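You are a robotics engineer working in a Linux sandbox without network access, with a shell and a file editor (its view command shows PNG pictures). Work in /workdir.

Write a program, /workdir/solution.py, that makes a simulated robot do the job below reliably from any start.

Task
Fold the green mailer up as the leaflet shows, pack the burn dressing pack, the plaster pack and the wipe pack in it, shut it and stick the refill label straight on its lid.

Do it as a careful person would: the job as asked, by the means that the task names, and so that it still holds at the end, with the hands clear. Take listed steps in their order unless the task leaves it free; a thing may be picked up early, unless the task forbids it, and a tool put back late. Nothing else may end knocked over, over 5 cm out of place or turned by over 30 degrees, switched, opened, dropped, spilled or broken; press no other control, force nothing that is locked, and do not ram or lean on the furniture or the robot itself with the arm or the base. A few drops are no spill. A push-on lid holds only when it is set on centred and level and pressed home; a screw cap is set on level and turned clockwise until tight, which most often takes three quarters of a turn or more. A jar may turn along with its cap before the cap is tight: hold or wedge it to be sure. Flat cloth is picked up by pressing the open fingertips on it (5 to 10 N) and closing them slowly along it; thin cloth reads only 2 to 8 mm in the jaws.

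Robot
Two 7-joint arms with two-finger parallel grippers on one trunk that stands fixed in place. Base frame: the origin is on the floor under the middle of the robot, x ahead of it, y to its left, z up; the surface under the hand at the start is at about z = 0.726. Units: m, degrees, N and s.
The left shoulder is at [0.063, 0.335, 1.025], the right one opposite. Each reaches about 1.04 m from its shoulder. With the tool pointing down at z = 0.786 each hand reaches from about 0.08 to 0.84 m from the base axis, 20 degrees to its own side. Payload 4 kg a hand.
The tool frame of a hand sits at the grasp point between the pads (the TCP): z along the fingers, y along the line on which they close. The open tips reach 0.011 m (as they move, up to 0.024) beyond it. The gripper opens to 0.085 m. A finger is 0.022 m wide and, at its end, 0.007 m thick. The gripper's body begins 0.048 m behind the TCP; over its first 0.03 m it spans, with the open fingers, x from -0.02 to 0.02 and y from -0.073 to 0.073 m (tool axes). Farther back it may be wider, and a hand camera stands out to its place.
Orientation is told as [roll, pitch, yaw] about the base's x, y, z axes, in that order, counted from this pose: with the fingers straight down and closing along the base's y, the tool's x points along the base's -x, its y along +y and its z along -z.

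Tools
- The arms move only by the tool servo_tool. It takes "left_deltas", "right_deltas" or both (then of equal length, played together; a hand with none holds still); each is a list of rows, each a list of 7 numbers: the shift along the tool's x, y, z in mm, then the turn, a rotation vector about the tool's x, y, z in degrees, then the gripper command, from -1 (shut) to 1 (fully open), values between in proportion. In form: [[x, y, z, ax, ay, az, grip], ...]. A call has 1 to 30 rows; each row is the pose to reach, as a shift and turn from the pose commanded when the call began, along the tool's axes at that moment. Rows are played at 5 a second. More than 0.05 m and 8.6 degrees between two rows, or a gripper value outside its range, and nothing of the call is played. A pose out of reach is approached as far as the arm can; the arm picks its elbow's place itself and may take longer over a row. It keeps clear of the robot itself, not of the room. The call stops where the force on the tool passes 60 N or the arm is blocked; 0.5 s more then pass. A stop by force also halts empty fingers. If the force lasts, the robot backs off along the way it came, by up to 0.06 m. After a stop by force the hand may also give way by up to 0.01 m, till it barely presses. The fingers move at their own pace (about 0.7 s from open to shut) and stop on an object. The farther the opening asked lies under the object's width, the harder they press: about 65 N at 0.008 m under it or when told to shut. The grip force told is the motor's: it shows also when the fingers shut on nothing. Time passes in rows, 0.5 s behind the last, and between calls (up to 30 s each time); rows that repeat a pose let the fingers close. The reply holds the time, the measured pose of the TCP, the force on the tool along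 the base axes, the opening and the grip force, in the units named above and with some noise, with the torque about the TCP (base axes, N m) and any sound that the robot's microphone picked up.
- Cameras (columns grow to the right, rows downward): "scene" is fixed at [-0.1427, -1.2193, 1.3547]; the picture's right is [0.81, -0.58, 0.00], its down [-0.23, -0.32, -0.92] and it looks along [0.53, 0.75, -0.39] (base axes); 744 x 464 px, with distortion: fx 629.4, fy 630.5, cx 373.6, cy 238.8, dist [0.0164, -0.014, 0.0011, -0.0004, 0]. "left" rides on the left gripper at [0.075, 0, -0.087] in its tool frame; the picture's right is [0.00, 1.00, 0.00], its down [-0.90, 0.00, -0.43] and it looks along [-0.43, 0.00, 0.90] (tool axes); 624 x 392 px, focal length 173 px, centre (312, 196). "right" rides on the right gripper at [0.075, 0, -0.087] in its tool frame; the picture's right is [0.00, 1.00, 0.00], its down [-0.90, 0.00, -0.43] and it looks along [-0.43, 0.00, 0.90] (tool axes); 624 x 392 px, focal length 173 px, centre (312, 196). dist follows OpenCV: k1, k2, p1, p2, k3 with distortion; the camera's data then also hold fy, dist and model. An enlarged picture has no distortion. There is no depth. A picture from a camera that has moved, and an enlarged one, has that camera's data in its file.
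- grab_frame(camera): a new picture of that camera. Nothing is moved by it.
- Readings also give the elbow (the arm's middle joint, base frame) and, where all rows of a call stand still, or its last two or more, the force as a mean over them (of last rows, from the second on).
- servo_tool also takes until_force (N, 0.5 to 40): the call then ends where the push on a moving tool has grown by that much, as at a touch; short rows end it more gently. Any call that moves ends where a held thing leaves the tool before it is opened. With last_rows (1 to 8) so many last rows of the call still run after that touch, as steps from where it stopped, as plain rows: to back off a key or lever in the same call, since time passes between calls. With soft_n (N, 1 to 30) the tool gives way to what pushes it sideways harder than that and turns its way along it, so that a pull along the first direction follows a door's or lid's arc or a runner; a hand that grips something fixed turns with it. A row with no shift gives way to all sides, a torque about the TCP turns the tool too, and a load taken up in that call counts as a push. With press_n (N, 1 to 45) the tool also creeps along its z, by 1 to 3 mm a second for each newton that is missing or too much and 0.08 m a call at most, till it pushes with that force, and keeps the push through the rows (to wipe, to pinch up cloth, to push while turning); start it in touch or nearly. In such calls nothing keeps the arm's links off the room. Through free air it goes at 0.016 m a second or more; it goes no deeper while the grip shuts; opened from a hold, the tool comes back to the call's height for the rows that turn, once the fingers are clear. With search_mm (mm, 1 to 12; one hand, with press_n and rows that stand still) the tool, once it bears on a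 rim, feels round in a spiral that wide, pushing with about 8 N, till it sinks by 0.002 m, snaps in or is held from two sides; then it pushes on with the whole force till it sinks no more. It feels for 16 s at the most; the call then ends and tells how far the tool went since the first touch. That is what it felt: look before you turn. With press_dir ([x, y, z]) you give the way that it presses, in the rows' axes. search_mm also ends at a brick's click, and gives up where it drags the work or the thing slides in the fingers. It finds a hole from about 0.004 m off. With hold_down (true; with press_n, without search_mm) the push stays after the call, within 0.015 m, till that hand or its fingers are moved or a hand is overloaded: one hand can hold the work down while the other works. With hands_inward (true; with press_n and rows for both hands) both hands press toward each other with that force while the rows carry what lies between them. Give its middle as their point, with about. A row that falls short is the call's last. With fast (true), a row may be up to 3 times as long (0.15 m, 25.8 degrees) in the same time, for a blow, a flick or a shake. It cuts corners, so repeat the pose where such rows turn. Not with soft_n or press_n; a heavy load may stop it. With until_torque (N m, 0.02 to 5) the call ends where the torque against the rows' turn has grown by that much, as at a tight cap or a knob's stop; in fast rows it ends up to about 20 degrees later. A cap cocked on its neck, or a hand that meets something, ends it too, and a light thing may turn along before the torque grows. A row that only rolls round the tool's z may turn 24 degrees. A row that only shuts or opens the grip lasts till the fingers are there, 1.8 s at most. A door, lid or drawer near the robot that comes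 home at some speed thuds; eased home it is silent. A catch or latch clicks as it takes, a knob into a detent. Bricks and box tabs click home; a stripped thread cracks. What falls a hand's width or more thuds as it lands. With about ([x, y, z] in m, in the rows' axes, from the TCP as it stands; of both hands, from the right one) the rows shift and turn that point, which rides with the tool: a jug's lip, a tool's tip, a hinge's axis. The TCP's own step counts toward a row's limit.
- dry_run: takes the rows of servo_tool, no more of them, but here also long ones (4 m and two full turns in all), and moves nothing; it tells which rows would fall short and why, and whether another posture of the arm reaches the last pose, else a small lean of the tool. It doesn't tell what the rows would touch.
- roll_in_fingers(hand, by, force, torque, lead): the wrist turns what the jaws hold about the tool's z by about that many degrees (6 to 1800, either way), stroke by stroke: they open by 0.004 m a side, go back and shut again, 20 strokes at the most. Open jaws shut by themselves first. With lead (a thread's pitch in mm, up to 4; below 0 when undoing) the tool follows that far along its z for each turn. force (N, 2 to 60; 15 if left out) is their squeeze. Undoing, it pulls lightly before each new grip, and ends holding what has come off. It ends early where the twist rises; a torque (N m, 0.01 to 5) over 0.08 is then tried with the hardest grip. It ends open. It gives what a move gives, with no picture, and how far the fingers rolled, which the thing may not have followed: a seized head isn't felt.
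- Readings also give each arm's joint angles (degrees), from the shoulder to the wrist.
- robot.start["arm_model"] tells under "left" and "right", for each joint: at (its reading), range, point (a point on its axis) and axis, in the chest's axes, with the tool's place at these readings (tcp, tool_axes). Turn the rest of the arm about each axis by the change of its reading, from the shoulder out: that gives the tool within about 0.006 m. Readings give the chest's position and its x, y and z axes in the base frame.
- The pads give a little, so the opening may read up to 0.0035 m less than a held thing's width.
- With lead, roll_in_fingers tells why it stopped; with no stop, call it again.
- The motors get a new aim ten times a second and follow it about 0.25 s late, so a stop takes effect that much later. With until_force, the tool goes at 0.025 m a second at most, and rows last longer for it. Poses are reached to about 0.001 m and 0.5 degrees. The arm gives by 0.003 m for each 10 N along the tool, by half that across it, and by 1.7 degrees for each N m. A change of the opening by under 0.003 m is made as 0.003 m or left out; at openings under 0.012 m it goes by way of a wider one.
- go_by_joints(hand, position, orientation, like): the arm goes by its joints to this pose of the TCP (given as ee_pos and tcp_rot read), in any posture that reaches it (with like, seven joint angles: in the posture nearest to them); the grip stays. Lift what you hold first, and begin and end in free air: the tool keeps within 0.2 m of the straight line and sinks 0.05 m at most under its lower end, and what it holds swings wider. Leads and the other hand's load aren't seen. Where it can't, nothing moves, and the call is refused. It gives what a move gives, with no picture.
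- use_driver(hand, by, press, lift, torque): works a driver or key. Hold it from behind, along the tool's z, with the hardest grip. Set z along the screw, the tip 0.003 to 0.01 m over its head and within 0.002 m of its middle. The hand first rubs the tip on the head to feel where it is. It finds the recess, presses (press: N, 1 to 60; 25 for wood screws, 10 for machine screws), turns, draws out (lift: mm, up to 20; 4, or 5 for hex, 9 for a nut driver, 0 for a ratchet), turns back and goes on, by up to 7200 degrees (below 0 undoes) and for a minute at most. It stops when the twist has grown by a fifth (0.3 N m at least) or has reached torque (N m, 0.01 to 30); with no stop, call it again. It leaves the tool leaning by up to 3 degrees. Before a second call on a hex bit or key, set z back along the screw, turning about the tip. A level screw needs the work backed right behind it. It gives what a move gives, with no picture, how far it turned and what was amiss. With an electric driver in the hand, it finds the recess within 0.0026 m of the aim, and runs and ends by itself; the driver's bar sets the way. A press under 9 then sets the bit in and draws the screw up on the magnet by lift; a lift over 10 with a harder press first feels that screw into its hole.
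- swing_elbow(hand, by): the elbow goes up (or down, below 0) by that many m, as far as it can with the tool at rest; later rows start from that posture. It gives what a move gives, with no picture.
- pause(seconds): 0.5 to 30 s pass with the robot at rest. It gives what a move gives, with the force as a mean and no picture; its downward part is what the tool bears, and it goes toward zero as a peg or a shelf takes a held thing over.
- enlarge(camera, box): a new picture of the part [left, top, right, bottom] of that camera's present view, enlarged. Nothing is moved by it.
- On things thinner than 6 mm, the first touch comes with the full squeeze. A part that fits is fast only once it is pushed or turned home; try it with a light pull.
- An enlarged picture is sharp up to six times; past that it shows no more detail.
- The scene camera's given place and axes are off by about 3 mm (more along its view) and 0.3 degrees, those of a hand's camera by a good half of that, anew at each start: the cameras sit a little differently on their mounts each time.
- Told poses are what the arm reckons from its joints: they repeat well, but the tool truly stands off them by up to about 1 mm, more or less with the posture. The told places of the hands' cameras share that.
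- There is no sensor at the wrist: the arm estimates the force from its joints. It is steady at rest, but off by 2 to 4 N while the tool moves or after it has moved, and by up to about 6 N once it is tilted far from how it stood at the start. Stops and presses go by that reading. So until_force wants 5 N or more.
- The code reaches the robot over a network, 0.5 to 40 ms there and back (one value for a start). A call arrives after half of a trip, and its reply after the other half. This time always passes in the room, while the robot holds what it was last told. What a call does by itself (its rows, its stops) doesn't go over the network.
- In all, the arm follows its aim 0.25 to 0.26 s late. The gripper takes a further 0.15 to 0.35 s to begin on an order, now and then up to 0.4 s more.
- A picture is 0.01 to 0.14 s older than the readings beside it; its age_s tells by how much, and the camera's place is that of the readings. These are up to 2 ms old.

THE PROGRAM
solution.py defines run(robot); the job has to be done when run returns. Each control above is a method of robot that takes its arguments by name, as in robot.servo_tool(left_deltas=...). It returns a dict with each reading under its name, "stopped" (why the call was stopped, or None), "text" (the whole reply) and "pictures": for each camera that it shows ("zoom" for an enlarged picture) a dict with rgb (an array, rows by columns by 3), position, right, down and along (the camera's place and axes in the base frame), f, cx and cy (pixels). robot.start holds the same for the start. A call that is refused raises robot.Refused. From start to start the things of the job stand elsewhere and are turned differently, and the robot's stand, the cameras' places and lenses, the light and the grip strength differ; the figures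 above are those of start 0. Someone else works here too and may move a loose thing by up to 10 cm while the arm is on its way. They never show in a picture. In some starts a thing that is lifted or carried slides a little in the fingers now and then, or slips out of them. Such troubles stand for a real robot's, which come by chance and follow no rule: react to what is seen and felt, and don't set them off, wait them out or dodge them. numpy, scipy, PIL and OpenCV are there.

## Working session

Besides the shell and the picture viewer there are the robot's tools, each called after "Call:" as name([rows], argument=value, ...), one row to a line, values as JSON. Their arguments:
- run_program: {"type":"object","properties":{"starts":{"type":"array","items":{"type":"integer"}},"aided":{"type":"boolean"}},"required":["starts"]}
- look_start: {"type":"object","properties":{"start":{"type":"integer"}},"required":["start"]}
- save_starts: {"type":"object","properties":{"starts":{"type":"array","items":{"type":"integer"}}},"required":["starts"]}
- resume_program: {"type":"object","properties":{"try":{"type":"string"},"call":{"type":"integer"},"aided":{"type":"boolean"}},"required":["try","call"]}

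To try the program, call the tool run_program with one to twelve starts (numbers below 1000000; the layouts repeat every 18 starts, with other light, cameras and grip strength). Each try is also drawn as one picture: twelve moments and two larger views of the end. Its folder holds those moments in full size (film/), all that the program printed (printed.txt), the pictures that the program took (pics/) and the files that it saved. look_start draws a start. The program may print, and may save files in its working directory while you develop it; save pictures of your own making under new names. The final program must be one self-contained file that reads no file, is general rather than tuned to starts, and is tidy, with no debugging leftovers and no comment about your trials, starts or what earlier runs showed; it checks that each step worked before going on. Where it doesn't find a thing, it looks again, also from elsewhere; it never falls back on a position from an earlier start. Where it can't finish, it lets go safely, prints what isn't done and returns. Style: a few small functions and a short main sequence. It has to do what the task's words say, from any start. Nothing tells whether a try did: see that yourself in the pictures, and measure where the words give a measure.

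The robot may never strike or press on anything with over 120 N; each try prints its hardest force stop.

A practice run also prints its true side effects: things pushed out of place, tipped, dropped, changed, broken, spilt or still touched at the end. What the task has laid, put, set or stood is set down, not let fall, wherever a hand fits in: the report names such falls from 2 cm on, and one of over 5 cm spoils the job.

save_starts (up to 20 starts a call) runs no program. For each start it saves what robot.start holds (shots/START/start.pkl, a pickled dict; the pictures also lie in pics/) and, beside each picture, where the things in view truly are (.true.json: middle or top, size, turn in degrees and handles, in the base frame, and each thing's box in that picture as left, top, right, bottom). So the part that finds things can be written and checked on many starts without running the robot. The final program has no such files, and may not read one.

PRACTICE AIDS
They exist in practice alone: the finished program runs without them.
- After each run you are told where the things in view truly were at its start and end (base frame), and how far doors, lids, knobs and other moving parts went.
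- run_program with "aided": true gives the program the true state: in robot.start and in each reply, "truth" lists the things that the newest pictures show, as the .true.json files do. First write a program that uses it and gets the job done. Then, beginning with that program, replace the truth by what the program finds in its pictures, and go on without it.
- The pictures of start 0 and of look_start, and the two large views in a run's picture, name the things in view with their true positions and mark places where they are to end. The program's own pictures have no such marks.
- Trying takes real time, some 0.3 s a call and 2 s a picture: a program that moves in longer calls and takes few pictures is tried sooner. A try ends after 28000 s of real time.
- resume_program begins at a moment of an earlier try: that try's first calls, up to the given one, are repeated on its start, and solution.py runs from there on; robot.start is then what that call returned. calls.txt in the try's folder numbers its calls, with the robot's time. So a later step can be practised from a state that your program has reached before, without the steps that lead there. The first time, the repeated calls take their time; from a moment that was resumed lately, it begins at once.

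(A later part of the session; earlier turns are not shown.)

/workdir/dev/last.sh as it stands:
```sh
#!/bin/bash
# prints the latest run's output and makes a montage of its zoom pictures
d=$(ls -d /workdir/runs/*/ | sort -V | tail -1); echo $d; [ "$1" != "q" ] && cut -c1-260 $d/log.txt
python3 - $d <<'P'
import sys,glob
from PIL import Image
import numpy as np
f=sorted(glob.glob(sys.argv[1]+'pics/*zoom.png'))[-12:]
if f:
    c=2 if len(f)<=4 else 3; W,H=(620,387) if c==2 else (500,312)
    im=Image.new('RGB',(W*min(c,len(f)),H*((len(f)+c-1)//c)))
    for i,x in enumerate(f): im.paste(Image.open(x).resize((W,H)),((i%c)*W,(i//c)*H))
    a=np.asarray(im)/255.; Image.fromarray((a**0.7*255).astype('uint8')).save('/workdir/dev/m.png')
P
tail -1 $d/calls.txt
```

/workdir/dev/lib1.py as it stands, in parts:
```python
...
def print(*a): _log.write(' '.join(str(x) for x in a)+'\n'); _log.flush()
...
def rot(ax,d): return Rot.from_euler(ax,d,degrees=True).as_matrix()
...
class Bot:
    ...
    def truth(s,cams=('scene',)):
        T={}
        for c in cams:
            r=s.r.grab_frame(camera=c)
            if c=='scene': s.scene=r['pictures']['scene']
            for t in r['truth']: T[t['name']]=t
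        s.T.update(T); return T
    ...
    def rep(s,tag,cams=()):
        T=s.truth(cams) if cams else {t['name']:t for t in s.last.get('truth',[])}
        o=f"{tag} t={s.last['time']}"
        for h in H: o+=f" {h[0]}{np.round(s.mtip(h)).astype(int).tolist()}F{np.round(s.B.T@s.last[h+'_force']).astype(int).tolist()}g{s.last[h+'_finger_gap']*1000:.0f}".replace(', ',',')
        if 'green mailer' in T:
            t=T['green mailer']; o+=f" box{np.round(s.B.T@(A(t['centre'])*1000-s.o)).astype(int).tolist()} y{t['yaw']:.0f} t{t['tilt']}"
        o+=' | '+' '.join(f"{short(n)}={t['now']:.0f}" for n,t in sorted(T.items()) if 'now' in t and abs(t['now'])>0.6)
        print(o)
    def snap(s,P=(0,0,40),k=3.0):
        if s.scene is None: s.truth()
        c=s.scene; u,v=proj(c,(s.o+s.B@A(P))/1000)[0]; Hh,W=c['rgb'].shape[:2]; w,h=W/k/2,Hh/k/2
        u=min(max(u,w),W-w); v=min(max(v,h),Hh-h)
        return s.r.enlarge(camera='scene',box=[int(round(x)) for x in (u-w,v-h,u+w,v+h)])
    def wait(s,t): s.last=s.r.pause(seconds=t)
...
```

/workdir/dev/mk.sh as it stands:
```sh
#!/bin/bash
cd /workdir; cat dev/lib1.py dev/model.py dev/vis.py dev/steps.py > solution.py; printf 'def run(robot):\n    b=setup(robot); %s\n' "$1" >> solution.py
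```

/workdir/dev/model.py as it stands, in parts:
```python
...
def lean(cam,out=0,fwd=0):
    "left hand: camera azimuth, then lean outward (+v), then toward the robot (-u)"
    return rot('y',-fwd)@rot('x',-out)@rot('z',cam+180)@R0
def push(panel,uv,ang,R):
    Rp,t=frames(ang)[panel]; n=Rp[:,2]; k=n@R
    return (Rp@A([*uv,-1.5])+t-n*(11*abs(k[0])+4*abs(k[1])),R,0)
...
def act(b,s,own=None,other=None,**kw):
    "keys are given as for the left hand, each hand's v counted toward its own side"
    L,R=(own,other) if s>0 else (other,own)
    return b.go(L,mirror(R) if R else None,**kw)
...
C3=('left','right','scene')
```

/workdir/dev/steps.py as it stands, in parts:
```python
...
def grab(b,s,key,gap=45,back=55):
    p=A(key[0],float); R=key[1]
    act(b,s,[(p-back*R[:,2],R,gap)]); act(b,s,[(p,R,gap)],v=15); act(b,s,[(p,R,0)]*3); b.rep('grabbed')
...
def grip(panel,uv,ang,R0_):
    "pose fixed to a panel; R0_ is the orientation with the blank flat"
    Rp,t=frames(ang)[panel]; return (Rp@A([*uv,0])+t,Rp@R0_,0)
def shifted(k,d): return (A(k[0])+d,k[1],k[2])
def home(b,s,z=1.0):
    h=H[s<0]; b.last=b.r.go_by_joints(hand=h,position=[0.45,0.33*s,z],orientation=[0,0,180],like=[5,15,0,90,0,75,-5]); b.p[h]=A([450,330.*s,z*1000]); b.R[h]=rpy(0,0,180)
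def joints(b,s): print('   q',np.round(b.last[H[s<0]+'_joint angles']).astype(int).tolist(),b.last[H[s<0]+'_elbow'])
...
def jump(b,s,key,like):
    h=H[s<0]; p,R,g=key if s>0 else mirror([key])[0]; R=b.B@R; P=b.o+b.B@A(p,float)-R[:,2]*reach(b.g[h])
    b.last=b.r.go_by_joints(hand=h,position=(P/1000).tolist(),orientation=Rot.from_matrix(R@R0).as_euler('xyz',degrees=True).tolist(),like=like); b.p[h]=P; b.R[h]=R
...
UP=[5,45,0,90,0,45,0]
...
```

Call:
resume_program(try="030_start12", call=156, aided=true)

```text
start 12: the program ran to its end; ended at 316 s after 94 calls; force stops 0; side effects: none; picture: runs/032_start12/film.png
truly, at the start (base frame, m): green mailer middle [0.617, 0.078, 0.726], turned -88.0 degrees; burn dressing pack middle [0.692, -0.373, 0.737], turned 144.0 degrees; green mailer inside top [0.621, 0.078, 0.728], turned -88.0 degrees; plaster pack middle [0.741, -0.306, 0.737], turned 142.0 degrees; wipe pack middle [0.642, -0.442, 0.737], turned 146.0 degrees; refill label middle [0.638, 0.397, 0.8], turned -102.0 degrees; green mailer right inner wall middle [0.624, -0.13, 0.726], turned to 0.0 degrees (shut 90.0, open 0.0); green mailer right front ear middle [0.527, -0.047, 0.726], turned to -0.0 degrees (shut 90.0, open 0.0); green mailer right wall top middle [0.623, -0.092, 0.726], turned to 0.0 degrees (shut 90.0, open 0.0); green mailer left front ear middle [0.519, 0.198, 0.726], turned to -0.0 degrees (shut 90.0, open 0.0); green mailer front wall middle [0.522, 0.075, 0.726], turned to 0.0 degrees (shut 90.0, open 0.0); green mailer right outer wall middle [0.621, -0.055, 0.726], turned to 0.0 degrees (shut 90.0, open 0.0); refill tray middle [0.692, -0.373, 0.732], turned 144.0 degrees; green mailer left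 outer wall middle [0.613, 0.211, 0.726], turned to 0.0 degrees (shut 90.0, open 0.0); green mailer left wall top middle [0.612, 0.249, 0.726], turned to 0.0 degrees (shut 90.0, open 0.0); green mailer left inner wall middle [0.611, 0.286, 0.726], turned to 0.0 degrees (shut 90.0, open 0.0)
truly, at the end (base frame, m): green mailer middle [0.56, -0.003, 0.726], turned -90.0 degrees; burn dressing pack middle [0.692, -0.373, 0.737], turned 144.0 degrees; green mailer inside top [0.564, -0.003, 0.728], turned -90.0 degrees; plaster pack middle [0.741, -0.306, 0.737], turned 142.0 degrees; wipe pack middle [0.642, -0.442, 0.737], turned 146.0 degrees; refill label middle [0.638, 0.397, 0.8], turned -102.0 degrees; green mailer right lid wing middle [0.626, -0.116, 0.856], turned to 0.0 degrees (shut 90.0, open 0.0); green mailer left lid wing middle [0.627, 0.109, 0.856], turned to 1.2 degrees (shut 90.0, open 0.0); green mailer right wall top middle [0.56, -0.098, 0.796], turned to 80.3 degrees (shut 90.0, open 0.0); green mailer left wall top middle [0.56, 0.092, 0.796], turned to 77.8 degrees (shut 90.0, open 0.0); label feeder middle [0.674, 0.389, 0.762], turned -102.0 degrees; green mailer right front ear middle [0.526, -0.098, 0.76], turned to 89.6 degrees (shut 90.0, open 0.0); green mailer left front ear middle [0.526, 0.092, 0.76], turned to 89.6 degrees (shut 90.0, open 0.0); green mailer right outer wall middle [0.56, -0.102, 0.761], turned to 89.7 degrees (shut 90.0, open 0.0); green mailer right inner wall middle [0.56, -0.095, 0.763], turned to 99.0 degrees (shut 90.0, open 0.0); green mailer left outer wall middle [0.56, 0.095, 0.761], turned to 89.7 degrees (shut 90.0, open 0.0)
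truly, parts that move: green mailer right inner wall turns from 90 (shut) to 0 (open) degrees: 0 at the start, 0 to 100.4 on the way, 99 at the end; green mailer right front ear turns from 90 (shut) to 0 (open) degrees: -0 at the start, -0 to 89.6 on the way, 89.6 at the end; green mailer right wall top turns from 90 (shut) to 0 (open) degrees: 0 at the start, 0 to 80.3 on the way, 80.3 at the end; green mailer left front ear turns from 90 (shut) to 0 (open) degrees: -0 at the start, -0 to 171.5 on the way, 89.6 at the end; green mailer front wall turns from 90 (shut) to 0 (open) degrees: 0 at the start, 0 to 90.2 on the way, 89.7 at the end; green mailer right outer wall turns from 90 (shut) to 0 (open) degrees: 0 at the start, 0 to 89.7 on the way, 89.7 at the end; green mailer left outer wall turns from 90 (shut) to 0 (open) degrees: 0 at the start, -0.5 to 90.4 on the way, 89.7 at the end; green mailer left wall top turns from 90 (shut) to 0 (open) degrees: 0 at the start, 0 to 77.8 on the way, 77.8 at the end
```

```bash
cd /workdir && dev/last.sh | tail -60
```

```text
/workdir/runs/032_start12/
grabbed t=231.1 l[-61,231,149]F[-2,0,0]g0 r[-62,-45,42]F[1,-1,2]g3 box[0, 0, 2] y-94 t0 | B=86 F=90 liw=1 lid=1 rbe=90 rfe=90 riw=100 row=90 rwt=79
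shoved t=234.1 l[-19,338,149]F[-1,0,0]g0 r[-62,-45,42]F[1,2,3]g3 box[0, 0, 2] y-90 t0 | B=86 F=90 lfe=1 lid=1 rbe=90 rfe=90 riw=99 row=90 rwt=80
   q [4, 45, -28, 102, 17, 34, 52] [0.3539, 0.3159, 1.326]
   >> ['heard: click, click']
fear t=241.0 l[-42,53,37]F[0,-1,1]g0 r[-62,-45,42]F[0,-1,3]g3 box[-1, 0, 2] y-90 t0 | B=88 F=90 lbe=-13 lfe=171 lid=1 rfe=90 riw=99 row=90 rwt=80
   q [23, 53, -20, 77, 20, 54, 42] [0.3711, 0.206, 1.28]
behind t=250.5 l[110,141,21]F[-2,0,0]g0 r[-62,-45,42]F[2,1,1]g3 box[0, 0, 2] y-90 t0 | F=90 lbe=-13 liw=1 llw=1 lwt=1 rfe=90 riw=99 row=90 rwt=80
   q [-8, 76, -22, 47, -25, 70, 8] [0.462, 0.394, 1.1299]
bear90 t=254.2 l[18,106,25]F[0,1,0]g0 r[-62,-45,42]F[1,-1,2]g3 box[-1, -1, 2] y-90 t0 | F=90 lbe=88 lfe=96 llw=1 lwt=1 rfe=90 riw=99 row=90 rwt=80
   q [-2, 53, -20, 98, -44, 22, -8] [0.392, 0.3491, 1.282]
bear t=256.8 l[48,52,24]F[-3,0,-1]g0 r[-61,-45,42]F[3,-2,2]g3 box[1, -1, 2] y-91 t0 | B=87 F=90 lbe=170 lfe=96 lid=-3 rfe=90 riw=99 row=90 rwt=80
   q [53, 53, 32, 92, -46, 22, -76] [0.271, 0.0639, 1.2739]
ears done t=262.9 l[4,181,83]F[-1,0,0]g0 r[-62,-45,42]F[2,-1,2]g3 box[-1, 0, 2] y-90 t0 | F=90 liw=1 llw=1 lwt=1 rbe=90 rfe=90 riw=99 row=90 rwt=80
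   q [-28, 60, -5, 104, -74, 72, 77] [0.378, 0.5031, 1.2389]
rolled t=270.2 l[-24,247,115]F[-2,2,0]g40 r[-62,-60,57]F[3,-1,3]g3 box[-1, -5, 32] y-90 t18 | B=88 F=90 liw=1 lwt=1 lid=-1 rfe=90 riw=99 row=90 rwt=80
grabbed t=273.2 l[-12,205,101]F[-2,1,0]g3 r[-62,-60,57]F[3,-1,2]g3 box[-1, -5, 32] y-90 t18 | B=88 F=90 lfe=77 rfe=90 riw=99 row=90 rwt=80
   q [-24, 61, -8, 104, -79, 68, 78] [0.395, 0.484, 1.2269]
a98 t=278.3 l[-11,87,129]F[1,3,5]g3 r[-62,-47,40]F[2,-4,-6]g3 box[-1, -5, 4] y-90 t1 | F=90 liw=1 llw=1 low=90 lwt=3 rbe=90 rfe=90 riw=99 row=90 rwt=80
   q [61, 45, 44, 86, -23, 49, -15] [0.21, 0.0721, 1.3212]
rest t=287.1 l[-23,184,140]F[-2,1,0]g40 r[-62,-45,42]F[4,0,1]g3 box[-1, -3, 6] y-90 t2 | B=88 F=90 liw=1 llw=1 lwt=1 rbe=90 rfe=90 riw=99 row=90 rwt=80
   q [-19, 62, -6, 106, -83, 62, 83] [0.409, 0.4589, 1.2222]
touch t=291.6 l[-12,112,67]F[-1,3,0]g65 r[-62,-45,42]F[3,0,-1]g3 box[-1, -3, 6] y-90 t2 | F=90 lbe=96 lfe=90 liw=1 low=89 lwt=1 rfe=90 riw=99 row=90 rwt=80
squeezed t=298.9 l[-13,93,17]F[-1,-4,3]g9 r[-62,-44,41]F[1,4,0]g3 box[-1, -2, 4] y-90 t1 | F=90 lbe=90 lfe=90 liw=106 low=90 lwt=74 rfe=90 riw=99 row=90 rwt=80
 0.0028
right_grasp_force: 65.6
right_joint angles: [-21.1, 59.4, -53.0, 101.4, 30.0, 30.2, 53.6]
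right_elbow: [0.3929, -0.4671, 1.2431]
left joints allow a turn about the tool's z of: [260.0, -190.0]
chest position: [0.0, -0.0, 1.0246]
chest axes: [[1.0, 0.0, 0.0], [0.0, 1.0, 0.0], [0.0, 0.0, 1.0]]
released t=302.9 l[-33,96,93]F[0,0,-1]g30 r[-62,-45,42]F[1,0,2]g3 box[-1, -3, 4] y-90 t1 | F=90 lbe=90 lfe=90 liw=102 low=90 lwt=77 rfe=90 riw=99 row=90 rwt=80
shoved t=306.4 l[-20,110,200]F[0,1,0]g30 r[-63,-45,42]F[4,0,1]g3 box[-1, -3, 6] y-90 t1 | B=88 F=90 lfe=90 llw=1 lwt=78 rbe=90 rfe=90 riw=99 row=90 rwt=80
done t=308.7 l[-20,110,200]F[0,0,0]g30 r[-62,-73,90]F[3,0,1]g40 box[0, -3, 2] y-90 t0 | F=90 llw=1 lid=-1 rbe=90 rfe=90 riw=99 row=90 rwt=80
home t=315.6 l[-110,330,252]F[-1,0,1]g30 r[-110,-330,253]F[0,-1,0]g40 box[0, -3, 2] y-90 t0 | lfe=90 llw=1 low=90 lwt=78 rfe=90 riw=99 row=90 rwt=80
250 315.6 s grab_frame
```

```bash
cd /workdir
cat >> dev/steps.py <<'E'
def seat(b,s):
    R=lean(-90,0,10)
    act(b,s,[([-20,130,170],R,0),([-10,95,85],)]); act(b,s,[([-10,95,66],)]*2,v=4); b.rep('seated',C3); act(b,s,[([-10,95,90],),([-40,200,200],)]); b.rep('after',C3)
def pack(b,i,name):
    t=b.truth(C3)[name]; p=b.B.T@(A(t['centre'])*1000-b.o); w=t['size'][1]*1000
    yaw=t['yaw']-np.degrees(np.arctan2(b.B[1,0],b.B[0,0])); cam=(-yaw)%180-180
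    R=lambda c:rot('z',c+180)@lean(-180,0,8); at=lambda z,g:([p[0],-p[1],z],R(cam),g)
    act(b,-1,[at(130,72),at(35,72)]); act(b,-1,[at(7.5,72)],v=10); act(b,-1,[at(7.5,w+4),at(7.5,w-2.5),at(7.5,w-2.5)]); b.rep('grip'); print(b.last['right_grasp_force'])
    g=w-2.5; to=lambda u,v,z,g=g:([u,v,z],R(-180),g); z=6.5+16*i
    act(b,-1,[at(100,g),to(-40,200,100),to(-40,0,85),to(0,0,80)],v=25); joints(b,-1); act(b,-1,[to(0,0,z+10),to(0,0,z)],v=10); b.rep('down',C3)
    act(b,-1,[to(0,0,z,66)]*2); act(b,-1,[to(0,0,80,66),to(-40,0,100,66),to(-40,200,130,66)],v=25); t=b.truth(C3).get(name); print(t)
def wings(b):
    G=lambda w,l,g=0:grip('wingL',(212,124),{'back':90,'lid':l,'wingL':w},rot('y',90)@lean(-90,15))[:2]+(g,)
    two=lambda ks,**kw:act(b,1,ks,ks,**kw)
    two([shifted(G(0,0,40),[-30,70,60]),shifted(G(0,0,40),[0,15,50])]); two([G(0,0,40)],v=12); two([G(0,0)]*3); b.rep('wings held',C3); b.snap((0,0,120))
    two([G(w,0) for w in range(10,95,7)]); b.rep('wings',C3); b.snap((0,0,120)); joints(b,1)
    two([G(np.interp(l,[25,50],[94,90]),l) for l in range(5,51,5)]); b.rep('tilted',C3); b.snap((0,0,120)); joints(b,1); b.wait(6)
    k=G(90,50,25); two([k]*3); two([shifted(k,-50*k[1][:,2]),([-80,200,220],lean(0,20,20))],v=20); b.rep('let go',C3); b.snap((0,0,120))
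E
dev/mk.sh 'seat(b,1); seat(b,-1); [pack(b,i,n+" pack") for i,n in enumerate(("burn dressing","plaster","wipe"))]; b.truth(C3); reframe(b); wings(b)'
```

```text
(no output)
```

Call:
resume_program(try="032_start12", call=250, aided=true)

```text
start 12: the program ran to its end; ended at 421 s after 96 calls; force stops 1, the hardest at 62 N; side effects: none; picture: runs/033_start12/film.png
truly, at the start (base frame, m): green mailer middle [0.617, 0.078, 0.726], turned -88.0 degrees; burn dressing pack middle [0.692, -0.373, 0.737], turned 144.0 degrees; green mailer inside top [0.621, 0.078, 0.728], turned -88.0 degrees; plaster pack middle [0.741, -0.306, 0.737], turned 142.0 degrees; wipe pack middle [0.642, -0.442, 0.737], turned 146.0 degrees; refill label middle [0.638, 0.397, 0.8], turned -102.0 degrees; green mailer right inner wall middle [0.624, -0.13, 0.726], turned to 0.0 degrees (shut 90.0, open 0.0); green mailer right front ear middle [0.527, -0.047, 0.726], turned to -0.0 degrees (shut 90.0, open 0.0); green mailer right wall top middle [0.623, -0.092, 0.726], turned to 0.0 degrees (shut 90.0, open 0.0); green mailer left front ear middle [0.519, 0.198, 0.726], turned to -0.0 degrees (shut 90.0, open 0.0); green mailer front wall middle [0.522, 0.075, 0.726], turned to 0.0 degrees (shut 90.0, open 0.0); green mailer right outer wall middle [0.621, -0.055, 0.726], turned to 0.0 degrees (shut 90.0, open 0.0); refill tray middle [0.692, -0.373, 0.732], turned 144.0 degrees; green mailer left outer wall middle [0.613, 0.211, 0.726], turned to 0.0 degrees (shut 90.0, open 0.0); green mailer left wall top middle [0.612, 0.249, 0.726], turned to 0.0 degrees (shut 90.0, open 0.0); green mailer left inner wall middle [0.611, 0.286, 0.726],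 turned to 0.0 degrees (shut 90.0, open 0.0)
truly, at the end (base frame, m): green mailer middle [0.556, -0.022, 0.726], turned -86.0 degrees; burn dressing pack middle [0.556, -0.022, 0.736], turned -176.0 degrees; plaster pack middle [0.554, -0.022, 0.752], turned -176.0 degrees; wipe pack middle [0.554, -0.022, 0.768], turned -176.0 degrees; refill label middle [0.638, 0.397, 0.8], turned -102.0 degrees; green mailer left inner wall middle [0.544, 0.15, 0.803], turned to -62.4 degrees (shut 90.0, open 0.0); green mailer left lid wing middle [0.559, 0.081, 0.836], turned to 52.7 degrees (shut 90.0, open 0.0); green mailer right lid wing middle [0.569, -0.11, 0.833], turned to 86.6 degrees (shut 90.0, open 0.0); green mailer left wall top middle [0.546, 0.122, 0.781], turned to 46.6 degrees (shut 90.0, open 0.0); green mailer tuck flap middle [0.537, -0.023, 0.923], turned to 0.0 degrees (shut 90.0, open 0.0); green mailer right wall top middle [0.563, -0.117, 0.796], turned to 85.0 degrees (shut 90.0, open 0.0); green mailer left front ear middle [0.516, 0.069, 0.759], turned to 92.9 degrees (shut 90.0, open 0.0); green mailer left outer wall middle [0.547, 0.099, 0.752], turned to 48.2 degrees (shut 90.0, open 0.0); green mailer right outer wall middle [0.563, -0.12, 0.761], turned to 89.6 degrees (shut 90.0, open 0.0); green mailer right inner wall middle [0.562, -0.113, 0.762], turned to 94.4 degrees (shut 90.0, open 0.0); green mailer left back ear middle [0.582, 0.076, 0.759], turned to 88.3 degrees (shut 90.0, open 0.0)
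truly, parts that move: green mailer right inner wall turns from 90 (shut) to 0 (open) degrees: 0 at the start, 0 to 100.4 on the way, 94.4 at the end; green mailer right front ear turns from 90 (shut) to 0 (open) degrees: -0 at the start, -0 to 89.6 on the way, 89.6 at the end; green mailer right wall top turns from 90 (shut) to 0 (open) degrees: 0 at the start, 0 to 85 on the way, 85 at the end; green mailer left front ear turns from 90 (shut) to 0 (open) degrees: -0 at the start, -0 to 171.5 on the way, 92.9 at the end; green mailer front wall turns from 90 (shut) to 0 (open) degrees: 0 at the start, 0 to 91.1 on the way, 90.7 at the end; green mailer right outer wall turns from 90 (shut) to 0 (open) degrees: 0 at the start, 0 to 90.4 on the way, 89.6 at the end; green mailer left outer wall turns from 90 (shut) to 0 (open) degrees: 0 at the start, -0.5 to 90.8 on the way, 48.2 at the end; green mailer left wall top turns from 90 (shut) to 0 (open) degrees: 0 at the start, -21.9 to 89 on the way, 46.6 at the end
```

```bash
cd /workdir && dev/last.sh | sed -E 's/ [lr](be|fe|ow)=(89|90)//g'
```

```text
/workdir/runs/033_start12/
seated t=329.4 l[-11,95,65]F[-1,1,1]g0 r[-109,-313,253]F[2,-1,1]g40 box[0, 0, 2] y-90 t0 | B=88 F=91 lbe=96 lfe=96 liw=-62 llw=1 low=50 lwt=47 lid=-1
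after t=331.4 l[-41,200,200]F[-1,0,-2]g0 r[-109,-313,252]F[2,-1,2]g40 box[0, 0, 2] y-90 t0 | B=88 F=91 lbe=96 lfe=96 liw=-62 llw=1 low=50 lwt=47 lid=-1
seated t=336.7 l[-41,200,200]F[-1,1,-1]g0 r[-9,-95,72]F[-1,-1,15]g0 box[0, 0, 2] y-90 t0 | B=88 F=91 liw=-62 llw=1 lwt=47 lid=-1 riw=94 rwt=85
after t=338.6 l[-40,200,200]F[-1,0,-1]g0 r[-40,-201,200]F[3,-1,1]g0 box[0, 0, 2] y-90 t0 | lfe=96 liw=-62 llw=1 low=50 lwt=47 riw=94 rwt=85
grip t=343.5 l[-40,200,200]F[-1,0,-1]g0 r[133,-358,8]F[1,0,1]g50 box[0, 0, 2] y-90 t0 | lbe=96 lfe=96 liw=-62 llw=1 low=50 lwt=47 lid=-1
9.2
   q [16, 51, -35, 80, 40, 55, 118] [0.375, -0.249, 1.2913]
down t=351.2 l[-40,200,200]F[-1,0,-1]g0 r[1,-1,6]F[1,0,3]g50 box[0, 0, 2] y-90 t0 | B=88 F=91 lbe=96 lfe=96 low=50 lwt=47 lid=-1 riw=94 rwt=85
{'name': 'burn dressing pack', 'centre': [0.559, -0.018, 0.736], 'size': [0.096, 0.052, 0.016], 'yaw': 180.0, 'tilt': 0, 'foot_top_z': [0.728, 0.744]}
grip t=361.1 l[-40,200,200]F[-2,0,0]g0 r[182,-291,7]F[2,0,0]g48 box[0, 0, 2] y-90 t0 | lbe=96 lfe=96 liw=-62 llw=1 low=50 lwt=47 lid=-1
5.0
   q [16, 51, -34, 80, 39, 54, 118] [0.373, -0.2459, 1.2941]
down t=368.3 l[-40,200,200]F[-1,0,0]g0 r[2,-1,21]F[1,-1,2]g48 box[0, 0, 2] y-90 t0 | B=88 F=91 lbe=96 lfe=96 liw=-62 low=50 lwt=47 lid=-1 riw=94 rwt=85
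{'name': 'plaster pack', 'centre': [0.559, -0.018, 0.752], 'size': [0.088, 0.05, 0.016], 'yaw': 180.0, 'tilt': 0, 'foot_top_z': [0.744, 0.76]}
grip t=378.4 l[-40,200,200]F[-1,0,0]g0 r[83,-426,8]F[2,-1,0]g52 box[0, 0, 2] y-90 t0 | F=91 lbe=96 lfe=96 liw=-62 llw=1 low=50 lwt=47 lid=-1
6.2
   q [16, 51, -34, 80, 39, 54, 118] [0.3731, -0.2461, 1.2932]
down t=385.6 l[-40,200,200]F[0,0,1]g0 r[1,-1,39]F[1,0,5]g52 box[0, 0, 2] y-90 t0 | B=88 F=91 lbe=96 lfe=96 low=50 lwt=47 lid=-1 riw=94 rwt=85
{'name': 'wipe pack', 'centre': [0.559, -0.018, 0.768], 'size': [0.082, 0.054, 0.016], 'yaw': 180.0, 'tilt': 0, 'foot_top_z': [0.76, 0.776]}
wings held t=396.4 l[62,125,151]F[-1,1,1]g3 r[62,-125,151]F[1,0,2]g3 box[-1, -1, 2] y-90 t0 | lbe=96 liw=-62 lwt=47 riw=94 rwt=85
wings t=399.8 l[25,85,151]F[-2,-1,0]g3 r[26,-85,152]F[4,1,3]g3 box[1, 0, 2] y-90 t0 | lbe=96 liw=-62 llw=94 lwt=47 riw=94 rlw=94 rwt=85
   q [39, 36, 13, 86, 1, 46, -34] [0.257, 0.1759, 1.363]
tilted t=405.5 l[-25,87,94]F[-1,-2,0]g3 r[-24,-88,95]F[3,3,3]g3 box[2, 0, 2] y-90 t0 | lfe=96 liw=-62 llw=90 low=49 lwt=47 lid=49 riw=94 rlw=90 rwt=85
   q [26, 66, -42, 130, 128, 100, -162] [0.407, 0.1702, 1.2008]
let go t=421.3 l[-80,200,221]F[-1,0,0]g25 r[-79,-200,220]F[2,-1,1]g25 box[-3, -5, 2] y-86 t0 | lbe=88 lfe=93 liw=-62 llw=53 low=48 lwt=47 lid=31 riw=94 rlw=87 rwt=85
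346 421.4 s enlarge
```

View /workdir/dev/m.png

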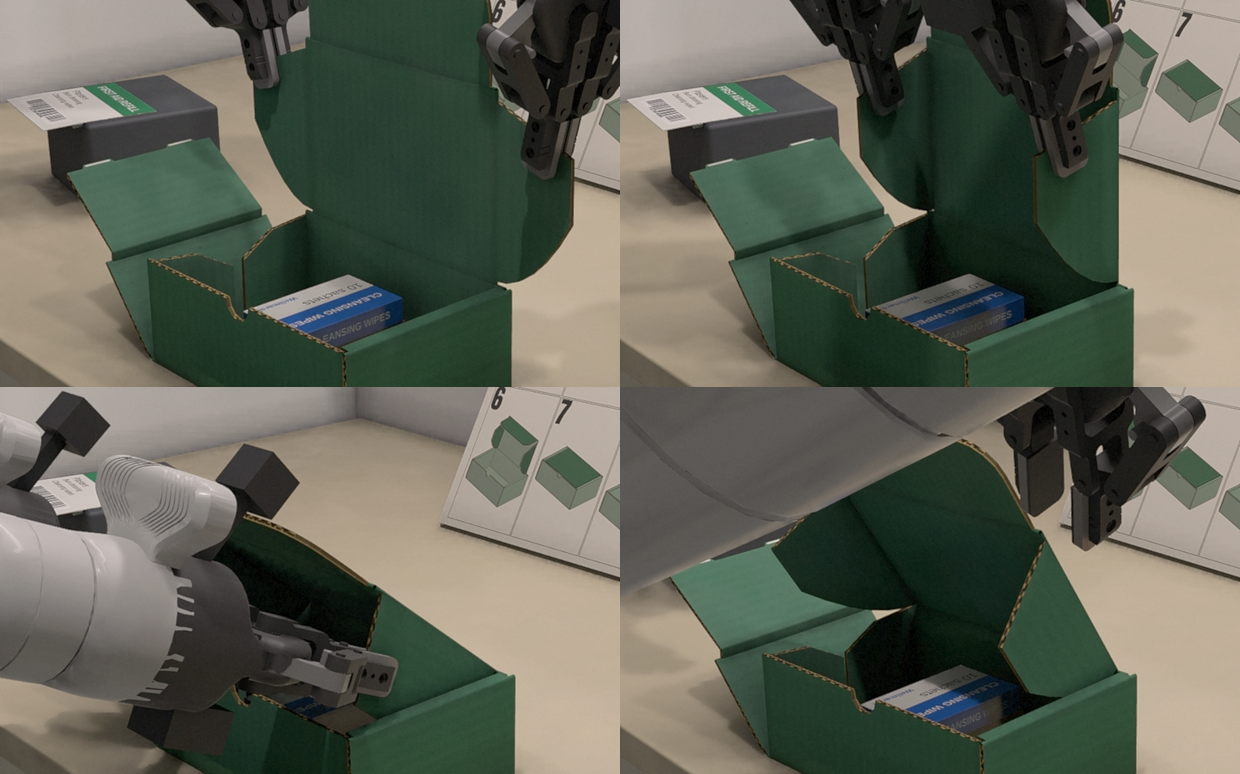

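```bash
cd /workdir
cat >> dev/steps.py <<'E'
def tuck(b):
    an=lambda l,t=0:{'back':90,'lid':l,'tuck':t}
    P=lambda l,u=190:push('lid',(u,30),an(l),lean(0,20,0))
    T=lambda l,t,g=0:grip('tuck',(272,68),an(l,t),rot('y',90)@lean(90,90))[:2]+(g,)
    jump(b,1,([0,150,260],lean(0,20,0),0),UP); jump(b,-1,shifted(T(45,0),[0,90,0]),[-15,65,-10,100,-75,70,0]); joints(b,-1)
    act(b,1,[([70,30,230],lean(0,20,0),0),P(25),P(35),P(45)],v=20); b.rep('stop',C3)
    grab(b,-1,T(45,0),gap=60,back=40); b.snap((0,0,100))
    ks=[(45,t) for t in range(10,111,10)]; act(b,1,[P(l) for l,t in ks],[T(*k) for k in ks]); b.rep('rolled',C3); joints(b,-1); b.snap((0,0,100))
    for ks in ([(l,110) for l in (50,55,58)],[(l,109) for l in (61,64,67)]):
        act(b,1,[P(l) for l,t in ks],[T(*k) for k in ks]); b.rep('in',C3); joints(b,-1)
    b.snap((0,0,100)); k=T(67,107,9); act(b,-1,[k]*3); act(b,-1,[shifted(k,[0,30,0])],v=8); act(b,-1,[shifted(k,[0,100,50])]); b.rep('off',C3)
    for ll in ((72,78,84),(88,),(91,),(95,)):
        act(b,1,[P(l) for l in ll],v=5); b.rep('shut',C3)
    act(b,1,[shifted(P(90),[0,0,100])]); b.wait(5); b.rep('end',C3); home(b,-1); b.snap((0,0,100))
    act(b,1,[([200,-120,150],lean(0,0,55))]); b.r.grab_frame(camera='left')
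E
dev/mk.sh '[pack(b,i,n+" pack") for i,n in enumerate(("burn dressing","plaster","wipe"))]; b.truth(C3); reframe(b); wings(b); reframe(b); tuck(b)'
```

```text
(no output)
```

Call:
resume_program(try="032_start12", call=250, aided=true)

```text
start 12: the program ran to its end; ended at 457 s after 135 calls; force stops 0; side effects: refill burn broken; refill wipes broken; refill flap is still touched; picture: runs/034_start12/film.png
truly, at the start (base frame, m): green mailer middle [0.617, 0.078, 0.726], turned -88.0 degrees; burn dressing pack middle [0.692, -0.373, 0.737], turned 144.0 degrees; green mailer inside top [0.621, 0.078, 0.728], turned -88.0 degrees; plaster pack middle [0.741, -0.306, 0.737], turned 142.0 degrees; wipe pack middle [0.642, -0.442, 0.737], turned 146.0 degrees; refill label middle [0.638, 0.397, 0.8], turned -102.0 degrees; green mailer right inner wall middle [0.624, -0.13, 0.726], turned to 0.0 degrees (shut 90.0, open 0.0); green mailer right front ear middle [0.527, -0.047, 0.726], turned to -0.0 degrees (shut 90.0, open 0.0); green mailer right wall top middle [0.623, -0.092, 0.726], turned to 0.0 degrees (shut 90.0, open 0.0); green mailer left front ear middle [0.519, 0.198, 0.726], turned to -0.0 degrees (shut 90.0, open 0.0); green mailer front wall middle [0.522, 0.075, 0.726], turned to 0.0 degrees (shut 90.0, open 0.0); green mailer right outer wall middle [0.621, -0.055, 0.726], turned to 0.0 degrees (shut 90.0, open 0.0); refill tray middle [0.692, -0.373, 0.732], turned 144.0 degrees; green mailer left outer wall middle [0.613, 0.211, 0.726], turned to 0.0 degrees (shut 90.0, open 0.0); green mailer left wall top middle [0.612, 0.249, 0.726], turned to 0.0 degrees (shut 90.0, open 0.0); green mailer left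 inner wall middle [0.611, 0.286, 0.726], turned to 0.0 degrees (shut 90.0, open 0.0)
truly, at the end (base frame, m): green mailer middle [0.588, -0.11, 0.729], turned -64.0 degrees; burn dressing pack middle [0.691, -0.373, 0.737], turned 144.0 degrees; green mailer inside top [0.591, -0.109, 0.731], turned -64.0 degrees; plaster pack middle [0.602, -0.175, 0.738], turned -154.0 degrees; wipe pack middle [0.641, -0.442, 0.737], turned 146.0 degrees; refill label middle [0.638, 0.397, 0.8], turned -102.0 degrees; green mailer right lid wing middle [0.636, -0.187, 0.845], turned to 81.7 degrees (shut 90.0, open 0.0); green mailer lid middle [0.617, -0.096, 0.855], turned to 22.1 degrees (shut 90.0, open 0.0); green mailer right wall top middle [0.627, -0.197, 0.798], turned to 81.4 degrees (shut 90.0, open 0.0); green mailer back wall middle [0.641, -0.084, 0.766], turned to 90.4 degrees (shut 90.0, open 0.0); green mailer tuck flap middle [0.581, -0.114, 0.936], turned to 4.4 degrees (shut 90.0, open 0.0); green mailer right inner wall middle [0.627, -0.193, 0.765], turned to 97.9 degrees (shut 90.0, open 0.0); green mailer right outer wall middle [0.63, -0.199, 0.764], turned to 89.6 degrees (shut 90.0, open 0.0); green mailer right front ear middle [0.599, -0.211, 0.761], turned to 89.6 degrees (shut 90.0, open 0.0); green mailer left lid wing middle [0.555, -0.012, 0.847], turned to 52.6 degrees (shut 90.0, open 0.0); green mailer left back ear middle [0.574, -0.01, 0.763], turned to 87.7 degrees (shut 90.0, open 0.0)
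truly, parts that move: green mailer right inner wall turns from 90 (shut) to 0 (open) degrees: 0 at the start, 0 to 98.9 on the way, 97.9 at the end; green mailer right front ear turns from 90 (shut) to 0 (open) degrees: -0 at the start, -0 to 89.6 on the way, 89.6 at the end; green mailer right wall top turns from 90 (shut) to 0 (open) degrees: 0 at the start, 0 to 81.4 on the way, 81.4 at the end; green mailer left front ear turns from 90 (shut) to 0 (open) degrees: -0 at the start, -0 to 96.2 on the way, 92.9 at the end; green mailer front wall turns from 90 (shut) to 0 (open) degrees: 0 at the start, 0 to 90.7 on the way, 90.3 at the end; green mailer right outer wall turns from 90 (shut) to 0 (open) degrees: 0 at the start, 0 to 89.7 on the way, 89.6 at the end; green mailer left outer wall turns from 90 (shut) to 0 (open) degrees: 0 at the start, 0 to 50.3 on the way, 42.9 at the end; green mailer left wall top turns from 90 (shut) to 0 (open) degrees: 0 at the start, 0 to 47.2 on the way, 44.7 at the end
```

```bash
cd /workdir && dev/last.sh | sed -E 's/ [lr](be|fe|ow|iw|wt)=-?[0-9]+//g' | tail -24
```

```text
{'name': 'wipe pack', 'centre': [0.641, -0.442, 0.737], 'size': [0.082, 0.054, 0.016], 'yaw': 146.0, 'tilt': 0, 'foot_top_z': [0.729, 0.745]}
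wings held t=384.6 l[61,124,151]F[-1,0,0]g3 r[61,-124,151]F[2,-2,4]g3 box[-1, 0, 2] y-90 t0 | lid=1
wings t=388.0 l[24,85,152]F[-2,-1,0]g3 r[25,-85,151]F[4,1,2]g3 box[0, 0, 2] y-90 t0 | llw=94 lid=1 rlw=94
   q [42, 36, 18, 87, -2, 46, -32] [0.2489, 0.1651, 1.3619]
tilted t=393.4 l[-25,87,94]F[-1,2,1]g3 r[-25,-87,94]F[4,0,2]g3 box[2, 0, 2] y-91 t0 | llw=90 rlw=89
   q [65, 55, 12, 132, -53, -61, -12] [0.2088, 0.0201, 1.2682]
   >> ['right hand out of reach, approached as far as the arm can: row 4 (row 4: joint 4 at its end (1 is at the shoulder); short by 0.009 m and 3.0 degrees)']
let go t=403.1 l[-72,102,128]F[-1,-1,0]g25 r[-72,-95,123]F[1,0,3]g25 box[-5, -6, 2] y-86 t0 | F=91 llw=53 rlw=87
   q [-33, 71, -21, 86, -55, 87, 15] [0.3901, -0.552, 1.1631]
stop t=421.7 l[26,30,120]F[-1,0,0]g0 r[-39,-158,170]F[0,1,3]g25 box[22, -105, 2] y-71 t0 | F=90 llw=46 lid=19 rlw=80
grabbed t=425.4 l[26,30,120]F[-1,0,0]g0 r[-39,-68,170]F[1,0,2]g0 box[23, -79, 2] y-70 t0 | B=90 F=90 llw=54 lid=20 rlw=83
rolled t=430.4 l[26,30,119]F[-1,0,0]g0 r[-32,-69,135]F[2,0,4]g0 box[29, -80, 2] y-66 t0 | F=90 llw=53 lid=20 rlw=80
   q [-36, 83, -43, 89, -43, 63, 119] [0.391, -0.584, 1.08]
in t=431.6 l[15,30,109]F[-2,0,1]g0 r[-45,-68,113]F[1,0,2]g0 box[28, -82, 2] y-65 t0 | B=90 F=90 llw=55 lid=20
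   q [-38, 87, -45, 90, -39, 60, 132] [0.384, -0.597, 1.0529]
in t=432.8 l[8,30,100]F[-3,2,1]g0 r[-50,-68,95]F[2,-3,4]g0 box[27, -83, 2] y-64 t0 | B=90 F=90 llw=57 lid=20
   q [-39, 90, -46, 89, -36, 59, 140] [0.3803, -0.603, 1.031]
off t=436.6 l[9,30,100]F[-3,2,1]g0 r[-51,-168,145]F[1,0,4]g10 box[27, -83, 2] y-64 t0 | B=90 F=90 llw=57 lid=20 rlw=80
shut t=438.4 l[2,30,81]F[-1,2,1]g0 r[-51,-168,145]F[1,0,4]g10 box[27, -86, 2] y-64 t0 | F=90 llw=59 lid=21 rlw=81
shut t=439.2 l[2,31,75]F[-2,1,2]g0 r[-51,-168,145]F[1,0,4]g10 box[27, -87, 2] y-64 t0 | F=90 llw=59 lid=22 rlw=81
shut t=440.0 l[2,30,72]F[-2,2,2]g0 r[-51,-168,145]F[1,0,4]g10 box[28, -88, 2] y-64 t0 | F=90 llw=59 lid=22 rlw=82
shut t=440.8 l[1,30,69]F[-3,3,2]g0 r[-51,-168,145]F[1,0,4]g10 box[28, -89, 2] y-64 t0 | B=90 F=90 llw=59 lid=22 rlw=82
end t=447.5 l[1,30,173]F[-1,0,0]g0 r[-51,-168,145]F[2,-1,3]g10 box[28, -89, 2] y-64 t0 | F=90 llw=53 lid=22 rlw=82
385 457.1 s grab_frame
```

View /workdir/dev/m.png

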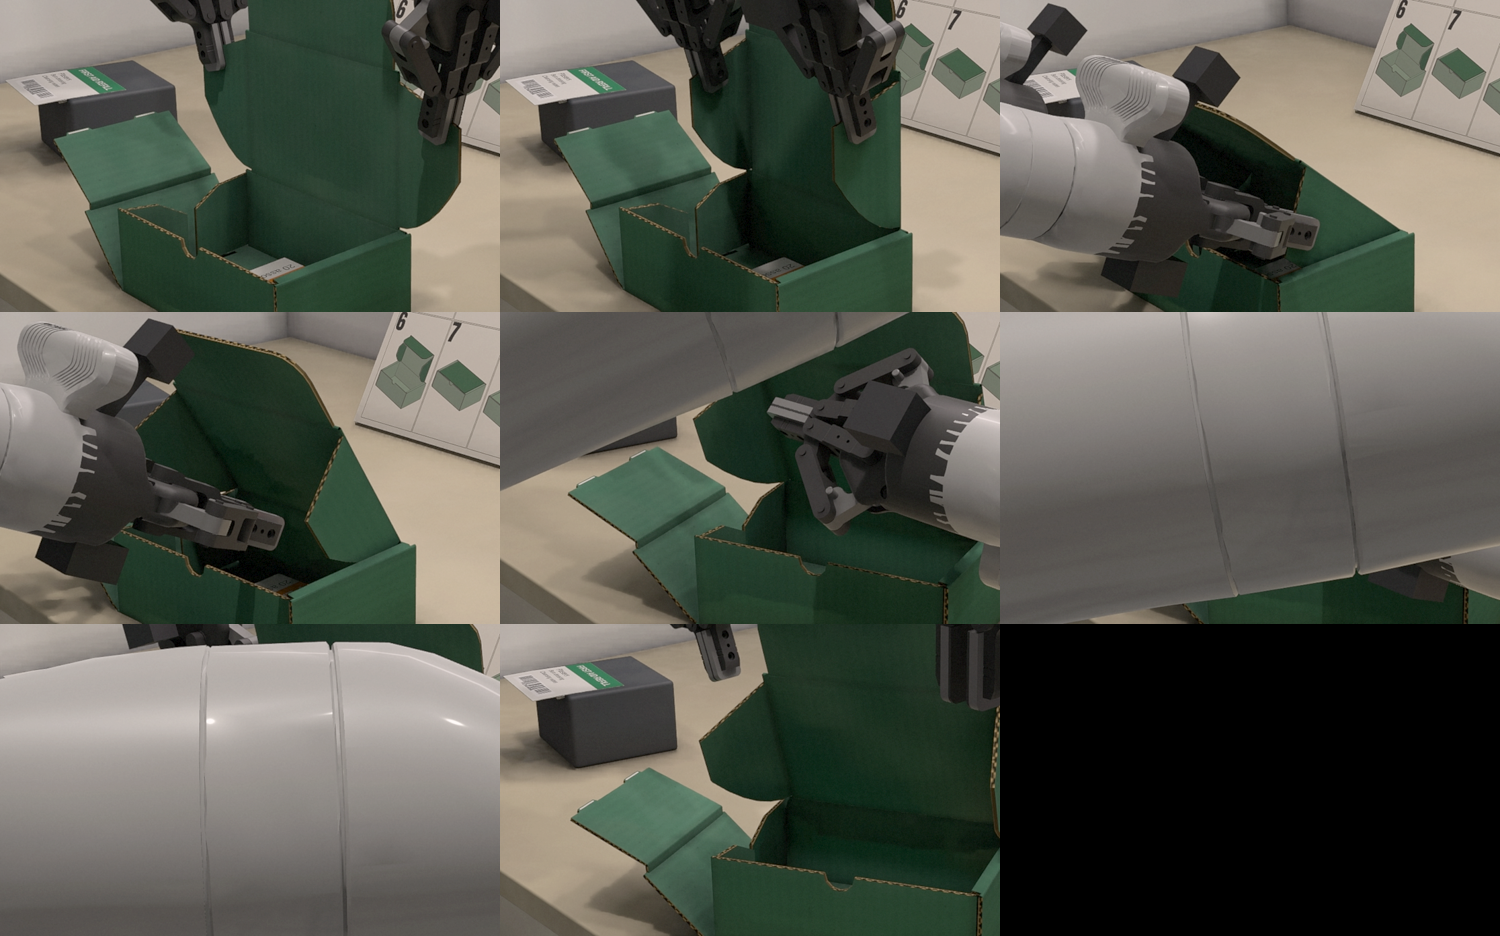

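```bash
cd /workdir && dev/last.sh | sed -E 's/ [lr](be|fe|ow|iw|wt)=-?[0-9]+//g' | head -24 | cut -c1-200; sed -n 250,275p runs/034_start12/calls.txt | tr '\n' ';'
```

```text
/workdir/runs/034_start12/
grip t=331.1 l[-109,347,252]F[0,1,0]g30 r[133,-358,7]F[3,-2,2]g50 box[0, 0, 2] y-90 t0 | llw=1
12.7
   >> ['heard: crack', 'stopped in row 4 (right hand): the held thing left the tool; the commanded pose is now the measured one']
   q [16, 50, -34, 81, 39, 54, 118] [0.371, -0.245, 1.2951]
down t=339.4 l[-109,347,252]F[0,0,0]g30 r[0,0,6]F[3,0,1]g49 box[0, 0, 2] y-90 t0 | B=88 F=91
{'name': 'burn dressing pack', 'centre': [0.691, -0.373, 0.737], 'size': [0.096, 0.052, 0.016], 'yaw': 144.0, 'tilt': 0, 'foot_top_z': [0.729, 0.745]}
grip t=348.6 l[-109,347,252]F[0,1,-1]g30 r[182,-289,7]F[3,-1,1]g48 box[0, 0, 2] y-90 t0 | B=88
4.5
   q [16, 50, -34, 80, 38, 54, 119] [0.371, -0.2447, 1.295]
down t=355.9 l[-109,347,252]F[0,1,-1]g30 r[0,0,22]F[2,-1,1]g48 box[0, 0, 2] y-90 t0 | B=88 F=91 lid=-1
{'name': 'plaster pack', 'centre': [0.56, -0.017, 0.736], 'size': [0.088, 0.05, 0.016], 'yaw': -180.0, 'tilt': 0, 'foot_top_z': [0.728, 0.744]}
grip t=365.5 l[-109,347,252]F[0,1,-1]g30 r[84,-425,8]F[2,-1,1]g50 box[0, 0, 2] y-90 t0 | llw=1
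22.3
   >> ['heard: crack', 'stopped in row 3 (right hand): the held thing left the tool; the commanded pose is now the measured one']
   q [16, 51, -34, 81, 39, 54, 118] [0.3718, -0.2451, 1.2939]
down t=373.8 l[-109,347,252]F[0,0,0]g30 r[-1,0,38]F[0,0,1]g52 box[0, 0, 2] y-90 t0 | B=88 F=91 lid=-1
{'name': 'wipe pack', 'centre': [0.641, -0.442, 0.737], 'size': [0.082, 0.054, 0.016], 'yaw': 146.0, 'tilt': 0, 'foot_top_z': [0.729, 0.745]}
wings held t=384.6 l[61,124,151]F[-1,0,0]g3 r[61,-124,151]F[2,-2,4]g3 box[-1, 0, 2] y-90 t0 | lid=1
wings t=388.0 l[24,85,152]F[-2,-1,0]g3 r[25,-85,151]F[4,1,2]g3 box[0, 0, 2] y-90 t0 | llw=94 lid=1 rlw=94
   q [42, 36, 18, 87, -2, 46, -32] [0.2489, 0.1651, 1.3619]
tilted t=393.4 l[-25,87,94]F[-1,2,1]g3 r[-25,-87,94]F[4,0,2]g3 box[2, 0, 2] y-91 t0 | llw=90 rlw=89
   q [65, 55, 12, 132, -53, -61, -12] [0.2088, 0.0201, 1.2682]
   >> ['right hand out of reach, approached as far as the arm can: row 4 (row 4: joint 4 at its end (1 is at the shoulder); short by 0.009 m and 3.0 degrees)']
250 323.9 s grab_frame;251 323.9 s grab_frame;252 324.0 s grab_frame;253 324.0 s grab_frame;254 324.0 s grab_frame;255 324.1 s grab_frame;256 324.1 s grab_frame;257 328.8 s servo_tool;258 329.9 s servo_tool;259 331.1 s servo_tool;260 332.2 s servo_tool;261 337.3 s servo_tool;262 339.4 s servo_tool;263 339.4 s grab_frame;264 339.4 s grab_frame;265 339.5 s grab_frame;266 340.4 s servo_tool;267 343.7 s servo_tool;268 343.7 s grab_frame;269 343.8 s grab_frame;270 343.8 s grab_frame;271 343.8 s grab_frame;272 343.8 s grab_frame;273 343.9 s grab_frame;274 346.4 s servo_tool;275 347.5 s servo_tool;
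```

```bash
cd /workdir && python3 - <<'P'
import pickle,re
for r in ('033','034'):
    R=pickle.load(open(f'runs/{r}_start12/rec.pkl','rb'))
    print([(len(x[2])-1,float(re.search(r'right_finger_gap: (\S+)',x[4])[1]),float(re.search(r'right_grasp_force: (\S+)',x[4])[1])) for x in R if x[0]=='right'][:25])
P
```

```text
[(15, 0.0, 56.7), (6, 0.0, 61.0), (6, 0.0, 56.6), (10, 0.072, 0.1), (3, 0.072, 0.1), (3, 0.0499, 9.2), (25, 0.0499, 8.7), (8, 0.0499, 8.8), (2, 0.0665, 0.1), (14, 0.0665, 0.0), (10, 0.0725, 0.1), (3, 0.0725, 0.0), (3, 0.0483, 5.0), (25, 0.0483, 5.1), (6, 0.0483, 4.9), (2, 0.066, 0.0), (14, 0.066, 0.1), (11, 0.072, 0.0), (3, 0.072, 0.1), (3, 0.0515, 6.2), (26, 0.0515, 6.3), (5, 0.0515, 6.0), (2, 0.066, 0.2), (13, 0.066, 0.0), (14, 0.0405, 0.1)]
[(21, 0.072, 0.0), (3, 0.072, 0.1), (3, 0.0497, 12.7), (25, 0.0492, 0.1), (23, 0.0492, 0.0), (8, 0.0492, 0.0), (2, 0.0665, 0.1), (14, 0.0665, 0.0), (10, 0.0725, 0.0), (3, 0.0725, 0.0), (3, 0.0483, 4.5), (25, 0.0483, 4.6), (6, 0.0483, 4.8), (2, 0.066, 0.0), (14, 0.066, 0.1), (11, 0.072, 0.0), (3, 0.072, 0.0), (3, 0.0499, 22.3), (26, 0.0515, 0.1), (25, 0.0515, 0.1), (5, 0.0515, 0.1), (2, 0.0665, 0.1), (13, 0.0665, 0.1), (14, 0.0405, 0.1), (5, 0.0405, 0.1)]
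```

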